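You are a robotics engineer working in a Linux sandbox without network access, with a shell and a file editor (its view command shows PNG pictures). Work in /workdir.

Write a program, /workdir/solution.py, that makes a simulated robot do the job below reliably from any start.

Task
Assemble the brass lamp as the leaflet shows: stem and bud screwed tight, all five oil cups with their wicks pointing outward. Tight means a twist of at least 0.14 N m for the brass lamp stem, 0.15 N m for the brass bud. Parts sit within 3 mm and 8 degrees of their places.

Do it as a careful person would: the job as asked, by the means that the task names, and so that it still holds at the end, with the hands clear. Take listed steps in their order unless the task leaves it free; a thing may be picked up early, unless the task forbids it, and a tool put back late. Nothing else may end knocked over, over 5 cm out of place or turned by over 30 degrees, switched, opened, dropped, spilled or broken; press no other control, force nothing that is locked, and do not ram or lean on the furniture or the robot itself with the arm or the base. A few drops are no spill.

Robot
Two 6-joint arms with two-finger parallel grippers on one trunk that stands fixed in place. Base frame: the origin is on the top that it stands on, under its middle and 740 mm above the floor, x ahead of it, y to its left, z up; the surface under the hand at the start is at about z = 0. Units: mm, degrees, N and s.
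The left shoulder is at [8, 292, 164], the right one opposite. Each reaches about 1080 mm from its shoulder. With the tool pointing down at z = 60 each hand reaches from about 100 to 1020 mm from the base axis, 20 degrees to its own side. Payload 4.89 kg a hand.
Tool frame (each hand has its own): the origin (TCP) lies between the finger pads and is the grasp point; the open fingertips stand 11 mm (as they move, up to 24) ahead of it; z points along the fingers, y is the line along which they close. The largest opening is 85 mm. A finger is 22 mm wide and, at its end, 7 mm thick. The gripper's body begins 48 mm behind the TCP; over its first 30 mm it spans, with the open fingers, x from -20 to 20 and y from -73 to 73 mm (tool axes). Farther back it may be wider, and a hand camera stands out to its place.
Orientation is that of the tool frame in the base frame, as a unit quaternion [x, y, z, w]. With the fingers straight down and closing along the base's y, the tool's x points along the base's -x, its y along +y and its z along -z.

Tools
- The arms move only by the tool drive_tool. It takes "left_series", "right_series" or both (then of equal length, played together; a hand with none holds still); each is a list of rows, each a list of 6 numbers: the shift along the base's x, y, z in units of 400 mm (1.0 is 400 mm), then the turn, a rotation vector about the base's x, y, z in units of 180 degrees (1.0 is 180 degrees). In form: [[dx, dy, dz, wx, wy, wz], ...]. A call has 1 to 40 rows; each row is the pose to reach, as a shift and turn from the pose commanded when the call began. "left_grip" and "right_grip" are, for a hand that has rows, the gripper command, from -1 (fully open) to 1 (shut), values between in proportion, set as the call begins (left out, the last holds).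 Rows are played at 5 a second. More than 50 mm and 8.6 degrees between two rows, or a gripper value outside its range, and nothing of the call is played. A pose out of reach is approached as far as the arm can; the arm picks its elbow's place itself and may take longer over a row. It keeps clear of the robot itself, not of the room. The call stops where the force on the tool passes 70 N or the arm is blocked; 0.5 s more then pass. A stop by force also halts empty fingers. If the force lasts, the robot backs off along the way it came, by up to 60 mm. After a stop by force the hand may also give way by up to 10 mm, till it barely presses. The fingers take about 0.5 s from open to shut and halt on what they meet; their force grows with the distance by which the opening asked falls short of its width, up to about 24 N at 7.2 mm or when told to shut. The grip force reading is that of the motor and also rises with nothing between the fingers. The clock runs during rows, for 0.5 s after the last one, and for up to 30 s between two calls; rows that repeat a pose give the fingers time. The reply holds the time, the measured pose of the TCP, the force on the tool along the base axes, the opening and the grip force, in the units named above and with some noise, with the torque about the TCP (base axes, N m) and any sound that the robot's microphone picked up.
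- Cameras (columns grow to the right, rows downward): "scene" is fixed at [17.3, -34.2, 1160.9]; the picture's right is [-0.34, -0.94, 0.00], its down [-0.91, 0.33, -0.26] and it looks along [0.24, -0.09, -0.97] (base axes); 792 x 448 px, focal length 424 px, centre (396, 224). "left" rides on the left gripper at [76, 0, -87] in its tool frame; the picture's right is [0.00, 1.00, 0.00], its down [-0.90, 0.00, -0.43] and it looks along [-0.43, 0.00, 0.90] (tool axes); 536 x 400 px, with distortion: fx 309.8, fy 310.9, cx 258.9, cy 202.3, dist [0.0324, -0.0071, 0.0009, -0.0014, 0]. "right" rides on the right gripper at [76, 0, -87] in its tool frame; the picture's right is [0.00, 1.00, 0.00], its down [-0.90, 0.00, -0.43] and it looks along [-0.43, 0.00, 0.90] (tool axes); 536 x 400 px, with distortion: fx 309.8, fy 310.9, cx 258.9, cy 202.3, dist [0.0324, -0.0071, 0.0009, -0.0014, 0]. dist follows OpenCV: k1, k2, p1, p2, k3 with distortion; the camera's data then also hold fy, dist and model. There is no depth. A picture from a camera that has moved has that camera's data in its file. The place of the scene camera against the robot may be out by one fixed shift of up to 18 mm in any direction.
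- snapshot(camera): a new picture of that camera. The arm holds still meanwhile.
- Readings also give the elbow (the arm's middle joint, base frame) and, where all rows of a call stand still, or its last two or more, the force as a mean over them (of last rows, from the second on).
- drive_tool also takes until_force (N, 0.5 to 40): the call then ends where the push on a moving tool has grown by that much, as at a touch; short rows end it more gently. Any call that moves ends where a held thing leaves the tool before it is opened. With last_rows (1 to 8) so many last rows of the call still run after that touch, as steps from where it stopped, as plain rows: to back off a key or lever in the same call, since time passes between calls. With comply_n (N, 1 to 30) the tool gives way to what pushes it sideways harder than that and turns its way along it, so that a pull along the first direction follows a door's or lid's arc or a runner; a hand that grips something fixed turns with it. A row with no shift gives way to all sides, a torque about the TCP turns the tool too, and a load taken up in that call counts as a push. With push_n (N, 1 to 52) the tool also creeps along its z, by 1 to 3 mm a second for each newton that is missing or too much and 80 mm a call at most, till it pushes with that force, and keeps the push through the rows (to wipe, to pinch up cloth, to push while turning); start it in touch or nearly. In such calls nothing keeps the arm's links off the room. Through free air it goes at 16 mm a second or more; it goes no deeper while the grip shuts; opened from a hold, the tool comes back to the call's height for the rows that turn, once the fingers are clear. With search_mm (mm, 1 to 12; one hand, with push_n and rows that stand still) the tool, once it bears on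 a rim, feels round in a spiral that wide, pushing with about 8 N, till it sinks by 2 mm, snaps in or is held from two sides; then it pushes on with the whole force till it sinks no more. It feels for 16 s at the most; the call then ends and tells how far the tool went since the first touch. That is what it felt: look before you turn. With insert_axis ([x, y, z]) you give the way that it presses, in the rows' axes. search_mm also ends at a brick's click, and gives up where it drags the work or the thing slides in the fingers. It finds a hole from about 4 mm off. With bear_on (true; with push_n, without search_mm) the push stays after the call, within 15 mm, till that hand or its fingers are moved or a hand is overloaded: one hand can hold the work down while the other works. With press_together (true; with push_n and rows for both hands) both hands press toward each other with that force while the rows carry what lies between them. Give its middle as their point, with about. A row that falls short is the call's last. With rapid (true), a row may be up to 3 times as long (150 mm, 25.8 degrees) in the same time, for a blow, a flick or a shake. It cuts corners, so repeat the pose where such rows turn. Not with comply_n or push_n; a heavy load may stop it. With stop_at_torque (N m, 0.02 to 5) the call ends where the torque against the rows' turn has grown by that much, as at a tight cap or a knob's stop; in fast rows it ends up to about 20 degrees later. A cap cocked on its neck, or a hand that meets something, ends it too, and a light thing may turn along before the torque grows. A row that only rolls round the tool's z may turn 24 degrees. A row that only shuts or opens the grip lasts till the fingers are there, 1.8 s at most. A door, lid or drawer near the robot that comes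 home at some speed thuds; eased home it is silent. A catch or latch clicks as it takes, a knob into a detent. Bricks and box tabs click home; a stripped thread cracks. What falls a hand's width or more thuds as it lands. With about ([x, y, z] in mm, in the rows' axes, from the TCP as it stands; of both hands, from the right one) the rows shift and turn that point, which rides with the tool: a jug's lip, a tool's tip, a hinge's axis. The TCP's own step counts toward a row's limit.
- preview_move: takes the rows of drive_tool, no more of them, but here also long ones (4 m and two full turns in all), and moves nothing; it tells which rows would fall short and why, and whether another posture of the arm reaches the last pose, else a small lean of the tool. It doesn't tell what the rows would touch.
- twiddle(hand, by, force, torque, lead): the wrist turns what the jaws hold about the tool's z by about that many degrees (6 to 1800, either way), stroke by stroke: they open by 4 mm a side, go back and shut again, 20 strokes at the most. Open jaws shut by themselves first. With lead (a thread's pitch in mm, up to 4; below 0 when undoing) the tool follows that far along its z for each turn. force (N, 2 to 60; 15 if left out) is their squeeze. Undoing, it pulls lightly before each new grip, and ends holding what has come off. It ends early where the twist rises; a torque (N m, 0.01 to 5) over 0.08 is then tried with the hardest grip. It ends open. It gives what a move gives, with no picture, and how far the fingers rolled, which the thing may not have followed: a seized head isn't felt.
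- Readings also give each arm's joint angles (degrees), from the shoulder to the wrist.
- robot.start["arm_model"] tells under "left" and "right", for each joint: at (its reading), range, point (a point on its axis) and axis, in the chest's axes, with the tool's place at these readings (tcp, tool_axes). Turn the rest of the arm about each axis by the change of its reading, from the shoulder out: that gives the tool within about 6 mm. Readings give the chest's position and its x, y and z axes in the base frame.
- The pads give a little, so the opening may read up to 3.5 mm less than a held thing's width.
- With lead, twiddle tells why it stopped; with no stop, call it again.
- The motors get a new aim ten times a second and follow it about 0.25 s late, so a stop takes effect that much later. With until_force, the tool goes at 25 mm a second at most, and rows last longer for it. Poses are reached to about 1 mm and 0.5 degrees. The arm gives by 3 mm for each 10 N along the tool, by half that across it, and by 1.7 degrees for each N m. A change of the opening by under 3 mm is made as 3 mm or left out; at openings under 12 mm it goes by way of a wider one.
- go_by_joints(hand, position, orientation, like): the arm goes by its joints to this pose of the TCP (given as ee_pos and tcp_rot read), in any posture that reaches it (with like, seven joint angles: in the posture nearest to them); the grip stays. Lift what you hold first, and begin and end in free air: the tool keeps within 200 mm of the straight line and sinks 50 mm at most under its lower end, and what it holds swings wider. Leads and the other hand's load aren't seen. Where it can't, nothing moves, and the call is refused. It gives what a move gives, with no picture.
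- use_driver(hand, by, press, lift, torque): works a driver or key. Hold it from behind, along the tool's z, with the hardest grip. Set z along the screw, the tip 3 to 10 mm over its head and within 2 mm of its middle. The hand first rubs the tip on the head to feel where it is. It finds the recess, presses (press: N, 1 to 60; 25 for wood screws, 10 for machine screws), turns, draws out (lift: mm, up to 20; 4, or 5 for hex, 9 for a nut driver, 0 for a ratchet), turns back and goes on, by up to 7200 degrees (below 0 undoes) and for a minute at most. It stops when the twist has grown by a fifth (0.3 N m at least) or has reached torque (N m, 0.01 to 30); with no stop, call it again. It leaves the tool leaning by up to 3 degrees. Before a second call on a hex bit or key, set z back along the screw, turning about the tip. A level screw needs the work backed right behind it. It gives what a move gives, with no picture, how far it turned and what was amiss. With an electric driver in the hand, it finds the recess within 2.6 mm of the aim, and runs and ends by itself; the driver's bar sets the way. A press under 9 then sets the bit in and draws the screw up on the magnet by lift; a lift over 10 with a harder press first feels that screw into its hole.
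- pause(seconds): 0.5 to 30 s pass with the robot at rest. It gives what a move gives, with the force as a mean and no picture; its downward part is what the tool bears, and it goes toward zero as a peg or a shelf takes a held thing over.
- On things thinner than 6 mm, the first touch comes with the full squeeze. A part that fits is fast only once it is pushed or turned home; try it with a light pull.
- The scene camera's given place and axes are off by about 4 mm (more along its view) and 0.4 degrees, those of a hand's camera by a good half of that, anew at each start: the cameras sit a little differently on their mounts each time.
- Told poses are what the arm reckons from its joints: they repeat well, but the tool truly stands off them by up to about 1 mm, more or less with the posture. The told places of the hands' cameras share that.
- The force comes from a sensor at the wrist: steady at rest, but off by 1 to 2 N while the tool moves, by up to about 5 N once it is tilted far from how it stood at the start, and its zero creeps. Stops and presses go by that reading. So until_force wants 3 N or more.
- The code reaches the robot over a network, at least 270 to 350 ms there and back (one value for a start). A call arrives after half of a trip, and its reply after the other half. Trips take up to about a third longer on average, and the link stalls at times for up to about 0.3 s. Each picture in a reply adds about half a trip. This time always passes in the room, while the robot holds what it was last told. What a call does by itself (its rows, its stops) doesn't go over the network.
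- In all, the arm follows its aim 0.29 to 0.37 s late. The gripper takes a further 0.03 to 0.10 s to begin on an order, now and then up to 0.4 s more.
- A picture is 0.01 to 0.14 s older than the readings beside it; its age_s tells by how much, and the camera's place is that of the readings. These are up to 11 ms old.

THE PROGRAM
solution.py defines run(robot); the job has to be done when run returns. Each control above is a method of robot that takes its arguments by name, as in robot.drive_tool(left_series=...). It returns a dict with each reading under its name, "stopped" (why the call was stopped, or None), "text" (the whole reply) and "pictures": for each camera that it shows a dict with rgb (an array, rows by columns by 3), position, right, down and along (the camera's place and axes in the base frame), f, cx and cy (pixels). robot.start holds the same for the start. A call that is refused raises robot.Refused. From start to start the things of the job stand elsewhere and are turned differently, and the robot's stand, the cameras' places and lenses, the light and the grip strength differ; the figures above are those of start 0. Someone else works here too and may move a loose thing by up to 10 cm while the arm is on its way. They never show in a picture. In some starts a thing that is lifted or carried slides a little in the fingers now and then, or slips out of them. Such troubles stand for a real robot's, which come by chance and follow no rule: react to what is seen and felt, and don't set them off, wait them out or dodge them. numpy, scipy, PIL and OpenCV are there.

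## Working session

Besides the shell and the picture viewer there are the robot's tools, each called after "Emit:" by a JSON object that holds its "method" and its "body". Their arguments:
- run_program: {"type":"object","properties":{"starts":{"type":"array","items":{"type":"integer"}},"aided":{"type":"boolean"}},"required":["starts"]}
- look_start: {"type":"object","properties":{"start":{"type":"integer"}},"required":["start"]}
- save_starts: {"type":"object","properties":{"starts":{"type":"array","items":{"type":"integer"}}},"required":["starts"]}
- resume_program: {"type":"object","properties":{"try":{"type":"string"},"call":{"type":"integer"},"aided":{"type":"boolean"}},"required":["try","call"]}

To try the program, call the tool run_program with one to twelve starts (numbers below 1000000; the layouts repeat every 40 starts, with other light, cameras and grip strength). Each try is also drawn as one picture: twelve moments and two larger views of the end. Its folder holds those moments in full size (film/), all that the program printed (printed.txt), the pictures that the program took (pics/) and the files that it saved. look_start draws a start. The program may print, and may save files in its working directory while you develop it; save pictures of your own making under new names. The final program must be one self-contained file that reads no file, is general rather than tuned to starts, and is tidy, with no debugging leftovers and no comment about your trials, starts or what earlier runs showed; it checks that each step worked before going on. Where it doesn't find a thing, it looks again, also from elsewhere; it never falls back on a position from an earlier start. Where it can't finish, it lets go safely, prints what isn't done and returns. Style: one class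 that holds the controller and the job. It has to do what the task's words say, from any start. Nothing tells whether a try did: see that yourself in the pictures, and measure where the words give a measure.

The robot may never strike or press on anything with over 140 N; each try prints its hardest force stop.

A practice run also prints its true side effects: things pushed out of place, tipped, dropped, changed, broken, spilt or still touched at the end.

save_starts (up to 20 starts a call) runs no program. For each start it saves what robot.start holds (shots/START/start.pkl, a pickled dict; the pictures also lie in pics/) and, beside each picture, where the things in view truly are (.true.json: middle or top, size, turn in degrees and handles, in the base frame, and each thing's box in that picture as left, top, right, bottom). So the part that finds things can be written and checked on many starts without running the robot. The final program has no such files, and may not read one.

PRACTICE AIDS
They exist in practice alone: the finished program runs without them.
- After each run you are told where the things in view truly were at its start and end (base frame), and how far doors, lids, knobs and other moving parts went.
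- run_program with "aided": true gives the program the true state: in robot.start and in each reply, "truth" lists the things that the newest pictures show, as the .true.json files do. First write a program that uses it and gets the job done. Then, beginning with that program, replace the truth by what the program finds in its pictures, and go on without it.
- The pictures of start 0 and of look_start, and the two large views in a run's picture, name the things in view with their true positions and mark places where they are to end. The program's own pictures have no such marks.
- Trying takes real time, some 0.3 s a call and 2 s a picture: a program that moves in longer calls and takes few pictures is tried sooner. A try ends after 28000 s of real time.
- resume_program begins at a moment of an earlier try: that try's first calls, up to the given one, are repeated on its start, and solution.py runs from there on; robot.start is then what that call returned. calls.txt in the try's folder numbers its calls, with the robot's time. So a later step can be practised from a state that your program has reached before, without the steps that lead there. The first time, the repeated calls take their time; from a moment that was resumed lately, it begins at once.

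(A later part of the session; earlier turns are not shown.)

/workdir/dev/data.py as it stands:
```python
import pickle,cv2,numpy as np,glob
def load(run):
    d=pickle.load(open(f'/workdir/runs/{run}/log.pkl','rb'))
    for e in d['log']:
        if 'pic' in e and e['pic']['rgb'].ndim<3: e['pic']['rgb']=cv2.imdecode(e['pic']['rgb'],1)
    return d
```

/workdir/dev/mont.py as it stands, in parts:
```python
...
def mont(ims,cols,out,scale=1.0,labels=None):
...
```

```bash
cd /workdir && grep -v "^\[[0-9 ]*\] \[(" runs/013_start9/printed.txt | cut -c1-170; echo; grep -v "^\[[0-9 ]*\] \[(" runs/013_start28/printed.txt | cut -c1-170 | head -22; grep "^\[[0-9 ]*\] \[(" runs/013_start9/printed.txt | sed -n 2,4p | cut -c1-400
```

```text
[36 42] grip stem True p [249.9, 141.6, 105.2] F [0.23, 0.17, 0.19] op 29.7  []
[40 46] lift True p [249.7, 142.4, 184.9] F [0.2, 0.73, -3.83] op 29.7  []
[49 59]  lower 0.0 0.0 dz 5.3 p [293.2, -15.2, 126.3] F [0.3, 0.5, -3.0] op 29.2 stopped in row 9 (left hand): the force on the tool changed  []
[112 112]  tw p [292.1, -14.1, 123.3] F [-0.18, -0.22, -0.1] op 44.8  ['fingers rolled: 900.0']
[159 154]  tw p [292.0, -14.4, 121.0] F [0.18, 0.0, -0.74] op 44.8 the twist at the wrist rose to the torque asked for ['fingers rolled: 521.0']
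[178 173] grip bracket True p [375.6, 220.4, 57.1] F [-0.01, 0.17, 0.34] op 27.5  []
[182 178] lift True p [375.6, 220.9, 137.3] F [-0.43, -0.05, -3.33] op 27.5  []
[191 192]  lower 0.0 0.0 dz 41.5 p [294.7, -13.9, 201.0] F [1.9, 0.7, 1.2] op 0.0 stopped in row 3 (left hand): the force on the tool changed  []
[194 197]  lower 1.5 0.0 dz 41.7 p [294.2, -14.0, 201.2] F [3.3, 1.8, 1.3] op 0.0 stopped in row 4 (left hand): the force on the tool changed  []
[200 202]  lower -0.7 1.3 dz 21.1 p [290.4, -13.1, 180.6] F [0.1, 0.2, 0.9] op 0.0 stopped in row 15 (left hand): the force on the tool changed []
[205 208]  lower -0.8 -1.3 dz 20.9 p [292.6, -15.5, 180.4] F [-0.3, 0.2, 1.0] op 0.0 stopped in row 14 (left hand): the force on the tool changed []
[211 214]  lower 0.8 1.3 dz 21.0 p [293.2, -12.8, 180.5] F [0.4, 0.2, 0.8] op 0.0 stopped in row 15 (left hand): the force on the tool changed []
[217 221]  lower -1.5 0.0 dz 21.0 p [291.6, -14.2, 180.5] F [-0.2, 0.8, 0.7] op 0.0 stopped in row 15 (left hand): the force on the tool changed []
[223 227]  lower 0.8 -1.3 dz 21.0 p [293.6, -14.9, 180.5] F [-0.4, -0.7, 1.3] op 0.0 stopped in row 15 (left hand): the force on the tool changed []
[244 251] grip bud True p [242.3, 251.9, 51.9] F [-0.39, 0.22, 0.48] op 25.1  []
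[247 255] lift True p [242.6, 252.2, 132.0] F [-0.16, 0.08, -1.37] op 25.1  []
[257 270]  lower 0.0 0.0 dz 3.0 p [292.7, -13.8, 183.5] F [-0.4, 0.7, 0.4] op 24.8 stopped in row 9 (left hand): the force on the tool changed  []
[318 346]  tw p [292.6, -14.2, 181.8] F [0.38, -0.6, 0.1] op 38.1  ['fingers rolled: 900.0']
[365 421]  tw p [293.2, -14.3, 179.2] F [0.26, -0.42, 0.11] op 38.1 the twist at the wrist rose to the torque asked for ['fingers rolled: 542.0']
[389 449] grip cup True p [127.0, -112.2, 37.7] F [-0.43, 0.27, 1.1] op 41.6  []
[393 454] lift True p [126.7, -111.9, 117.1] F [-0.61, 0.0, -0.06] op 41.6  []
[404 470]  lower 0.0 0.0 dz 9.0 p [359.3, -11.4, 178.0] F [0.8, 1.1, 0.2] op 41.6 stopped in row 8 (right hand): the force on the tool changed []
[408 476]  lower 1.5 0.0 dz 8.3 p [361.6, -10.4, 177.3] F [-1.3, -1.4, 1.0] op 41.6 stopped in row 7 (right hand): the force on the tool changed []
[411 481]  lower -0.7 1.3 dz 9.6 p [359.4, -8.7, 178.6] F [-1.4, 0.4, 1.2] op 41.6 stopped in row 7 (right hand): the force on the tool changed []
[415 486]  lower -0.8 -1.3 dz 9.6 p [359.1, -11.7, 178.6] F [-0.2, 0.6, 1.6] op 41.6 stopped in row 6 (right hand): the force on the tool changed []
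[419 491]  lower 0.8 1.3 dz 9.7 p [359.8, -8.9, 178.7] F [-0.8, -0.2, 1.5] op 41.6 stopped in row 6 (right hand): the force on the tool changed []
[422 496]  lower -1.5 0.0 dz 9.6 p [358.7, -11.2, 178.6] F [-0.7, -0.3, 1.2] op 41.6 stopped in row 6 (right hand): the force on the tool changed []
[427 503]  lower 0.8 -1.3 dz -1.0 p [360.9, -11.4, 168.0] F [-0.8, 0.1, 1.2] op 41.6 stopped in row 14 (right hand): the force on the tool change []
[430 507]  push p [360.9, -11.4, 168.0] F [-0.72, 0.17, 0.95] op 41.6  []
[433 513]  push p [361.0, -11.3, 168.0] F [-0.75, 0.49, 0.7] op 41.6  []
[450 534] grip cup True p [328.8, -292.5, 46.3] F [-1.0, 0.61, 1.2] op 41.6  []
[453 539] lift True p [328.4, -292.5, 125.8] F [-0.73, 0.23, -0.68] op 41.6  []
[464 556]  lower 0.0 0.0 dz -1.8 p [241.1, -56.2, 167.2] F [-0.9, 0.4, 1.5] op 41.6 stopped in row 14 (right hand): the force on the tool change []
[467 561]  push p [241.1, -56.2, 167.2] F [-0.85, 0.48, 1.27] op 41.6  []
[470 566]  push p [241.1, -56.2, 167.2] F [-0.55, 0.48, 1.1] op 41.6  []
[485 587] grip cup True p [455.0, 42.6, 37.3] F [-0.38, 0.55, 1.68] op 41.6  []
[489 593] lift True p [454.8, 42.5, 116.9] F [-0.77, 0.01, -0.12] op 41.6  []
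[498 610]  lower 0.0 0.0 dz 16.6 p [316.8, -76.8, 185.6] F [-0.5, 0.7, 1.8] op 41.3 stopped in row 3 (right hand): the force on the tool changed []
[501 616]  lower 1.5 0.0 dz 16.6 p [317.6, -76.4, 185.6] F [-1.6, 0.7, 2.0] op 41.3 stopped in row 2 (right hand): the force on the tool changed []
[504 621]  lower -0.7 1.3 dz 16.6 p [317.7, -75.7, 185.6] F [-1.0, 0.1, 1.7] op 41.3 stopped in row 3 (right hand): the force on the tool changed []
[507 628]  lower -0.8 -1.3 dz 16.5 p [316.0, -76.9, 185.5] F [-0.5, 0.4, 1.6] op 41.3 stopped in row 3 (right hand): the force on the tool changed []
[509 632]  lower 0.8 1.3 dz 16.5 p [317.1, -76.0, 185.5] F [-1.1, 1.0, 1.4] op 41.3 stopped in row 3 (right hand): the force on the tool changed []
[512 637]  lower -1.5 0.0 dz 16.8 p [316.0, -76.2, 185.8] F [-0.8, 1.1, 1.6] op 41.3 stopped in row 3 (right hand): the force on the tool changed []
[515 643]  lower 0.8 -1.3 dz 16.6 p [317.5, -77.0, 185.6] F [-1.3, 0.7, 1.6] op 41.3 stopped in row 3 (right hand): the force on the tool changed []
[518 648]  push p [317.6, -77.6, 185.5] F [-1.16, 1.21, 1.12] op 41.3  []
[521 652]  push p [317.6, -77.6, 185.5] F [-1.29, 1.19, 1.01] op 41.3  []
[539 673] grip cup True p [438.8, -114.8, 36.8] F [-0.55, 0.61, 1.18] op 41.6  []
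[543 677] lift True p [438.8, -114.9, 117.0] F [-0.57, 0.32, -0.3] op 41.6  []
[555 692]  lower 0.0 0.0 dz 0.1 p [310.5, 51.1, 169.1] F [-0.1, 1.6, -1.0] op 41.6 stopped in row 13 (right hand): the force on the tool change []
[558 697]  push p [310.3, 51.1, 167.2] F [0.87, 2.64, -0.08] op 41.6  []
[561 702]  push p [310.3, 51.1, 167.2] F [0.96, 2.19, 0.5] op 41.6  []

[40 45] grip stem True p [239.2, 90.9, 104.9] F [-0.29, -1.2, 1.04] op 29.6  []
[44 49] lift True p [240.0, 90.6, 184.8] F [-0.08, 0.45, -3.13] op 29.6  []
[54 62]  lower 0.0 0.0 dz 10.9 p [323.5, -155.4, 131.9] F [0.2, 0.3, -2.3] op 29.6 stopped in row 6 (left hand): the force on the tool changed  []
[58 66]  lower 1.5 0.0 dz 5.2 p [325.5, -155.3, 126.2] F [-0.8, -0.2, -3.0] op 29.1 stopped in row 9 (left hand): the force on the tool changed  []
[122 121]  tw p [325.1, -154.9, 124.9] F [-0.57, 0.42, 0.31] op 45.6  ['fingers rolled: 900.0']
[172 166]  tw p [324.6, -154.3, 123.6] F [-0.59, 0.68, -0.34] op 44.4 the twist at the wrist rose to the torque asked for ['fingers rolled: 526.0']
[192 185] grip bracket True p [369.9, 160.3, 57.5] F [-0.54, 1.22, 1.5] op 27.6  []
[196 191] lift True p [370.0, 159.9, 136.9] F [-0.39, 0.27, -2.45] op 27.6  []
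[210 214]  lower 0.0 0.0 dz -0.6 p [324.7, -155.2, 158.9] F [0.1, 0.3, -1.8] op 27.6 stopped in row 29 (left hand): the force on the tool changed []
[233 240] grip bud True p [239.9, 200.7, 52.1] F [-0.77, 0.33, 0.86] op 25.2  []
[237 244] lift True p [239.0, 201.0, 131.9] F [-0.28, 0.43, -1.3] op 25.2  []
[247 258]  lower 0.0 0.0 dz 3.8 p [324.8, -154.5, 184.3] F [-0.3, 0.0, 0.4] op 25.2 stopped in row 8 (left hand): the force on the tool changed  []
[311 328]  tw p [324.5, -154.7, 181.3] F [-0.38, -0.14, -0.04] op 38.0  ['fingers rolled: 900.0']
[360 397]  tw p [324.5, -154.7, 179.6] F [-0.45, 0.19, 0.06] op 38.0 the twist at the wrist rose to the torque asked for ['fingers rolled: 547.0']
[372 412] no plan [32.0, -189.0, 15.0]
[386 426] grip cup True p [330.5, -395.0, 46.0] F [0.27, -0.27, 0.63] op 41.6  []
[390 431] lift True p [330.3, -395.0, 125.9] F [0.26, -0.13, -0.61] op 41.6  []
[400 448]  lower 0.0 0.0 dz -2.2 p [271.1, -195.5, 166.8] F [0.9, -0.4, 0.5] op 41.6 stopped in row 14 (right hand): the force on the tool change []
[403 452]  push p [271.1, -195.5, 166.8] F [1.05, -0.41, 0.66] op 41.6  []
[406 457]  push p [271.1, -195.5, 166.8] F [1.1, -0.42, 0.68] op 41.6  []
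[425 478] grip cup True p [553.0, -418.8, 37.4] F [0.55, -0.97, 0.25] op 41.6  []
[428 484] lift True p [552.6, -418.6, 117.1] F [0.02, -0.58, -0.78] op 41.6  []
[170 165] [('mp foot', [293.0, -14.0, 24.0], -87.0, 0, [0.0, 47.0]), ('mp stem', [293.0, -14.0, 96.0], -87.0, 0, [36.0, 157.0])]
[235 242] [('mp foot', [293.0, -14.0, 24.0], -87.0, 0, [0.0, 47.0]), ('bracket', [288.0, -11.0, 134.0], -122.0, 0, [121.0, 147.0]), ('mp stem', [293.0, -14.0, 96.0], -87.0, 0, [36.0, 157.0])]
[376 434] [('mp foot', [293.0, -14.0, 24.0], -87.0, 0, [0.0, 47.0]), ('bracket', [288.0, -11.0, 134.0], -123.0, 0, [121.0, 147.0]), ('mp stem', [293.0, -14.0, 96.0], -88.0, 0, [36.0, 157.0]), ('ass bud', [293.0, -14.0, 169.0], -109.0, 0, [147.0, 191.0])]
```

View /workdir/runs/013_start9/film.png

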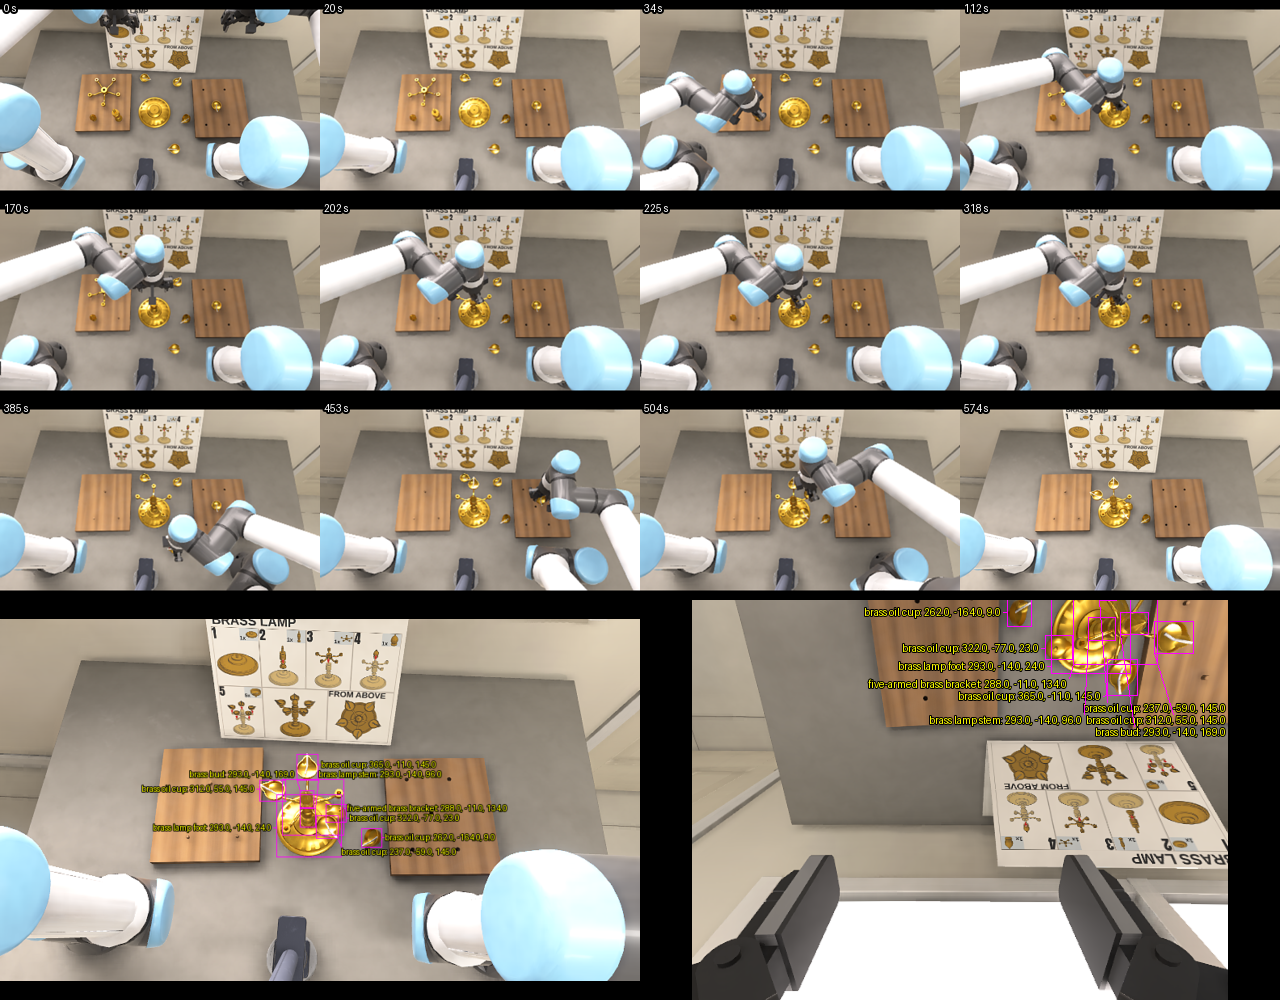

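```bash
cd /workdir && python3 - <<'E'
import sys; sys.path.insert(0,'dev')
from data import *; from mont import mont
d=load('013_start9')
L=d['log']
print([(i,e['cam'][0],e['tag']) for i,e in enumerate(L)])
idx=[i for i,e in enumerate(L) if e['tag'] in('held-bracket','held-cup','hover','above','at-bracket','held-bud','held-stem')]
idx=idx[:10]+[i for i in idx[10:]][3:9]
ims=[]
for i in idx:
    im=L[i]['pic']['rgb'][:,:,::-1]
    ims.append(im[130:400,98:418].copy())
    print(i,L[i]['tag'],L[i]['reading'][L[i]['cam']+'_opening'],L[i]['reading'][L[i]['cam']+'_ee_pos'],L[i]['reading'][L[i]['cam']+'_finger_force'])
mont(ims,4,'pics/m1.png',1.45,[f"{i}{L[i]['tag']}" for i in idx])
E
```

```text
[(0, 'r', 'over'), (1, 'r', 'over'), (2, 'l', 'over'), (3, 'l', 'over'), (4, 'l', 'pre-stem'), (5, 'l', 'at-stem'), (6, 'l', 'held-stem'), (7, 'l', 'hover'), (8, 'l', 'above'), (9, 'l', 'lamp1'), (10, 'l', 'lamp1'), (11, 'l', 'pre-bracket'), (12, 'l', 'at-bracket'), (13, 'l', 'held-bracket'), (14, 'l', 'hover'), (15, 'l', 'above'), (16, 'l', 'lamp2'), (17, 'l', 'lamp2'), (18, 'l', 'pre-bud'), (19, 'l', 'at-bud'), (20, 'l', 'held-bud'), (21, 'l', 'hover'), (22, 'l', 'above'), (23, 'l', 'lamp3'), (24, 'l', 'lamp3'), (25, 'r', 'pre-cup'), (26, 'r', 'at-cup'), (27, 'r', 'held-cup'), (28, 'r', 'hover'), (29, 'r', 'above'), (30, 'r', 'in'), (31, 'r', 'lamp4'), (32, 'r', 'pre-cup'), (33, 'r', 'at-cup'), (34, 'r', 'held-cup'), (35, 'r', 'hover'), (36, 'r', 'above'), (37, 'r', 'in'), (38, 'r', 'lamp4'), (39, 'r', 'pre-cup'), (40, 'r', 'at-cup'), (41, 'r', 'held-cup'), (42, 'r', 'hover'), (43, 'r', 'above'), (44, 'r', 'in'), (45, 'r', 'lamp4'), (46, 'r', 'pre-cup'), (47, 'r', 'at-cup'), (48, 'r', 'held-cup'), (49, 'r', 'hover'), (50, 'r', 'above'), (51, 'r', 'in'), (52, 'r', 'lamp4')]
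6 held-stem 29.7 [249.7, 142.4, 184.9] 26.6
7 hover 29.7 [292.9, -15.6, 170.8] 26.9
8 above 29.7 [292.8, -15.0, 135.8] 26.6
12 at-bracket 49.7 [375.8, 220.4, 56.9] 0.1
13 held-bracket 27.5 [375.6, 220.9, 137.3] 26.6
14 hover 0.0 [293.2, -13.9, 229.5] 20.6
15 above 0.0 [293.5, -13.6, 201.6] 17.3
20 held-bud 25.1 [242.6, 252.2, 132.0] 27.3
21 hover 24.8 [293.2, -14.5, 219.9] 26.8
22 above 24.8 [293.0, -13.9, 193.3] 26.5
34 held-cup 41.6 [328.4, -292.5, 125.8] 26.5
35 hover 41.6 [240.8, -56.0, 213.3] 26.3
36 above 41.6 [240.9, -55.8, 183.3] 26.5
41 held-cup 41.6 [454.8, 42.5, 116.9] 26.8
42 hover 41.3 [316.8, -76.8, 213.8] 26.8
43 above 41.3 [316.5, -77.1, 185.6] 27.0
```

View /workdir/pics/m1.png

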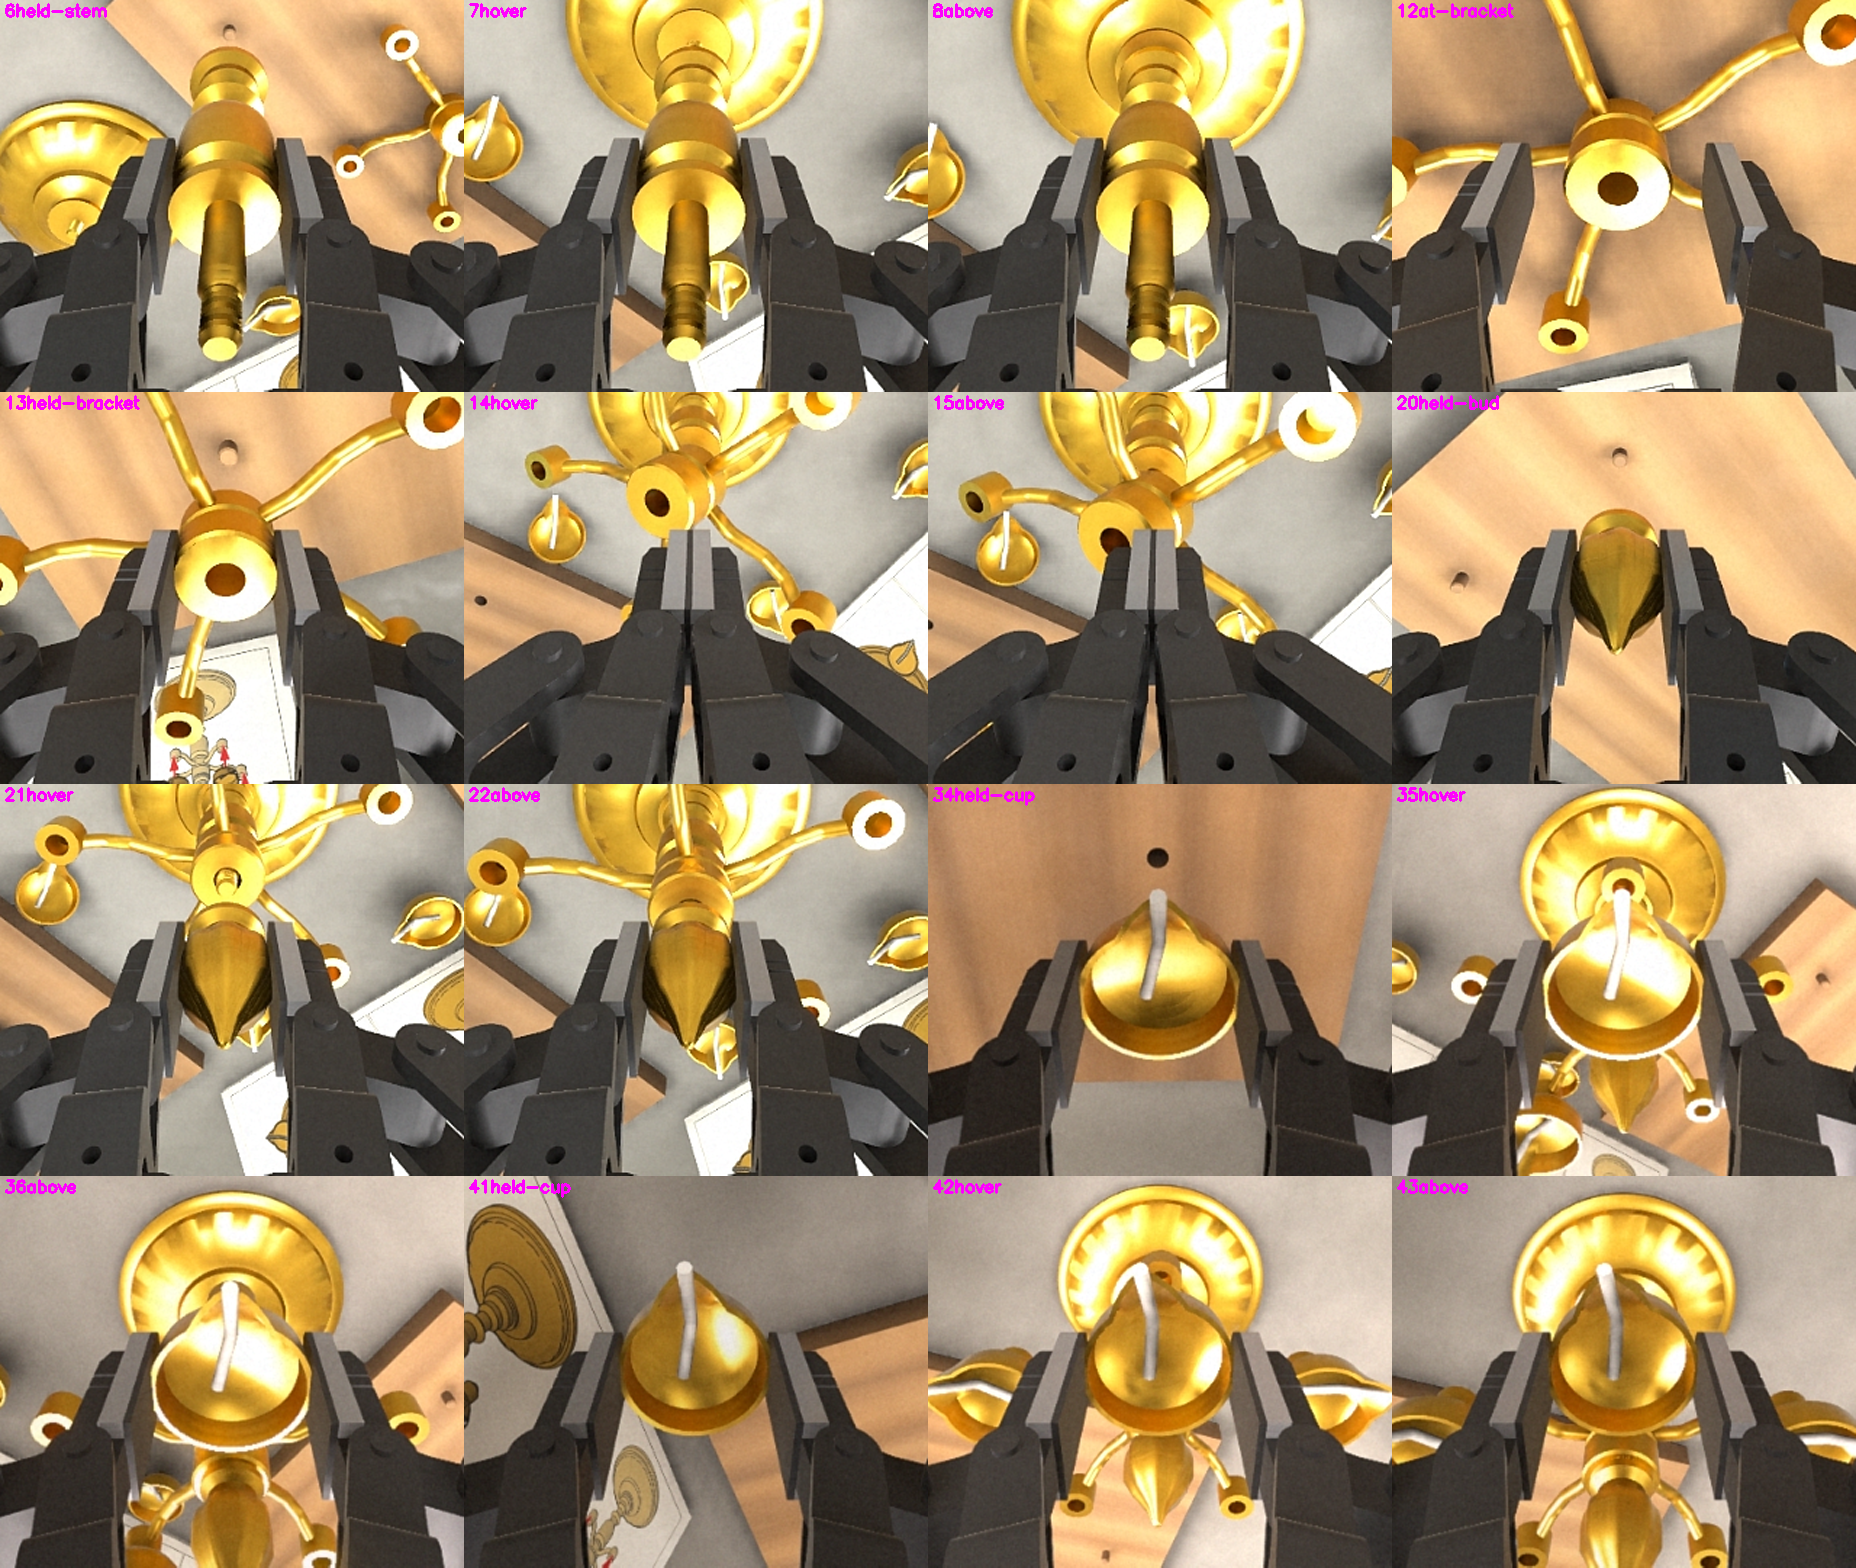

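```bash
cd /workdir
python3 - <<'E'
import cv2,numpy as np,sys
sys.path.insert(0,'dev'); from mont import mont
from data import *
ims=[]
P=[load(r)['log'][i]['pic']['rgb'] for r,i in (('012_start8',4),('012_start17',17),('013_start9',1),('013_start28',0))]
for rgb in P:
    f=cv2.GaussianBlur(rgb,(0,0),0.7).astype(np.float32)+4
    sat=1-f.min(2)/f.max(2)
    g=f[(sat<0.22)&(f.min(2)>50)&(f.max(2)<235)]
    grey=np.median(g/g.mean(1,keepdims=True),0); print(grey,np.median(g.mean(1)))
    f/=grey
    R,G,B=f.transpose(2,0,1)
    a=(G-B)/R; b=(G-B)/G; c=1-B/R
    ims.append(rgb[:,:,::-1].copy())
    for x in (a,b,c): ims.append(cv2.applyColorMap(np.clip(x*255,0,255).astype(np.uint8),cv2.COLORMAP_TURBO))
mont(ims,4,'pics/m1.png',0.85)
E
```

```text
[1.0341754  1.0081466  0.95804197] 153.66667
[1.0522876  1.0062991  0.94078946] 147.0
[1.079566   1.         0.92153585] 143.33333
[1.059098   0.98684216 0.9540636 ] 167.33333
```

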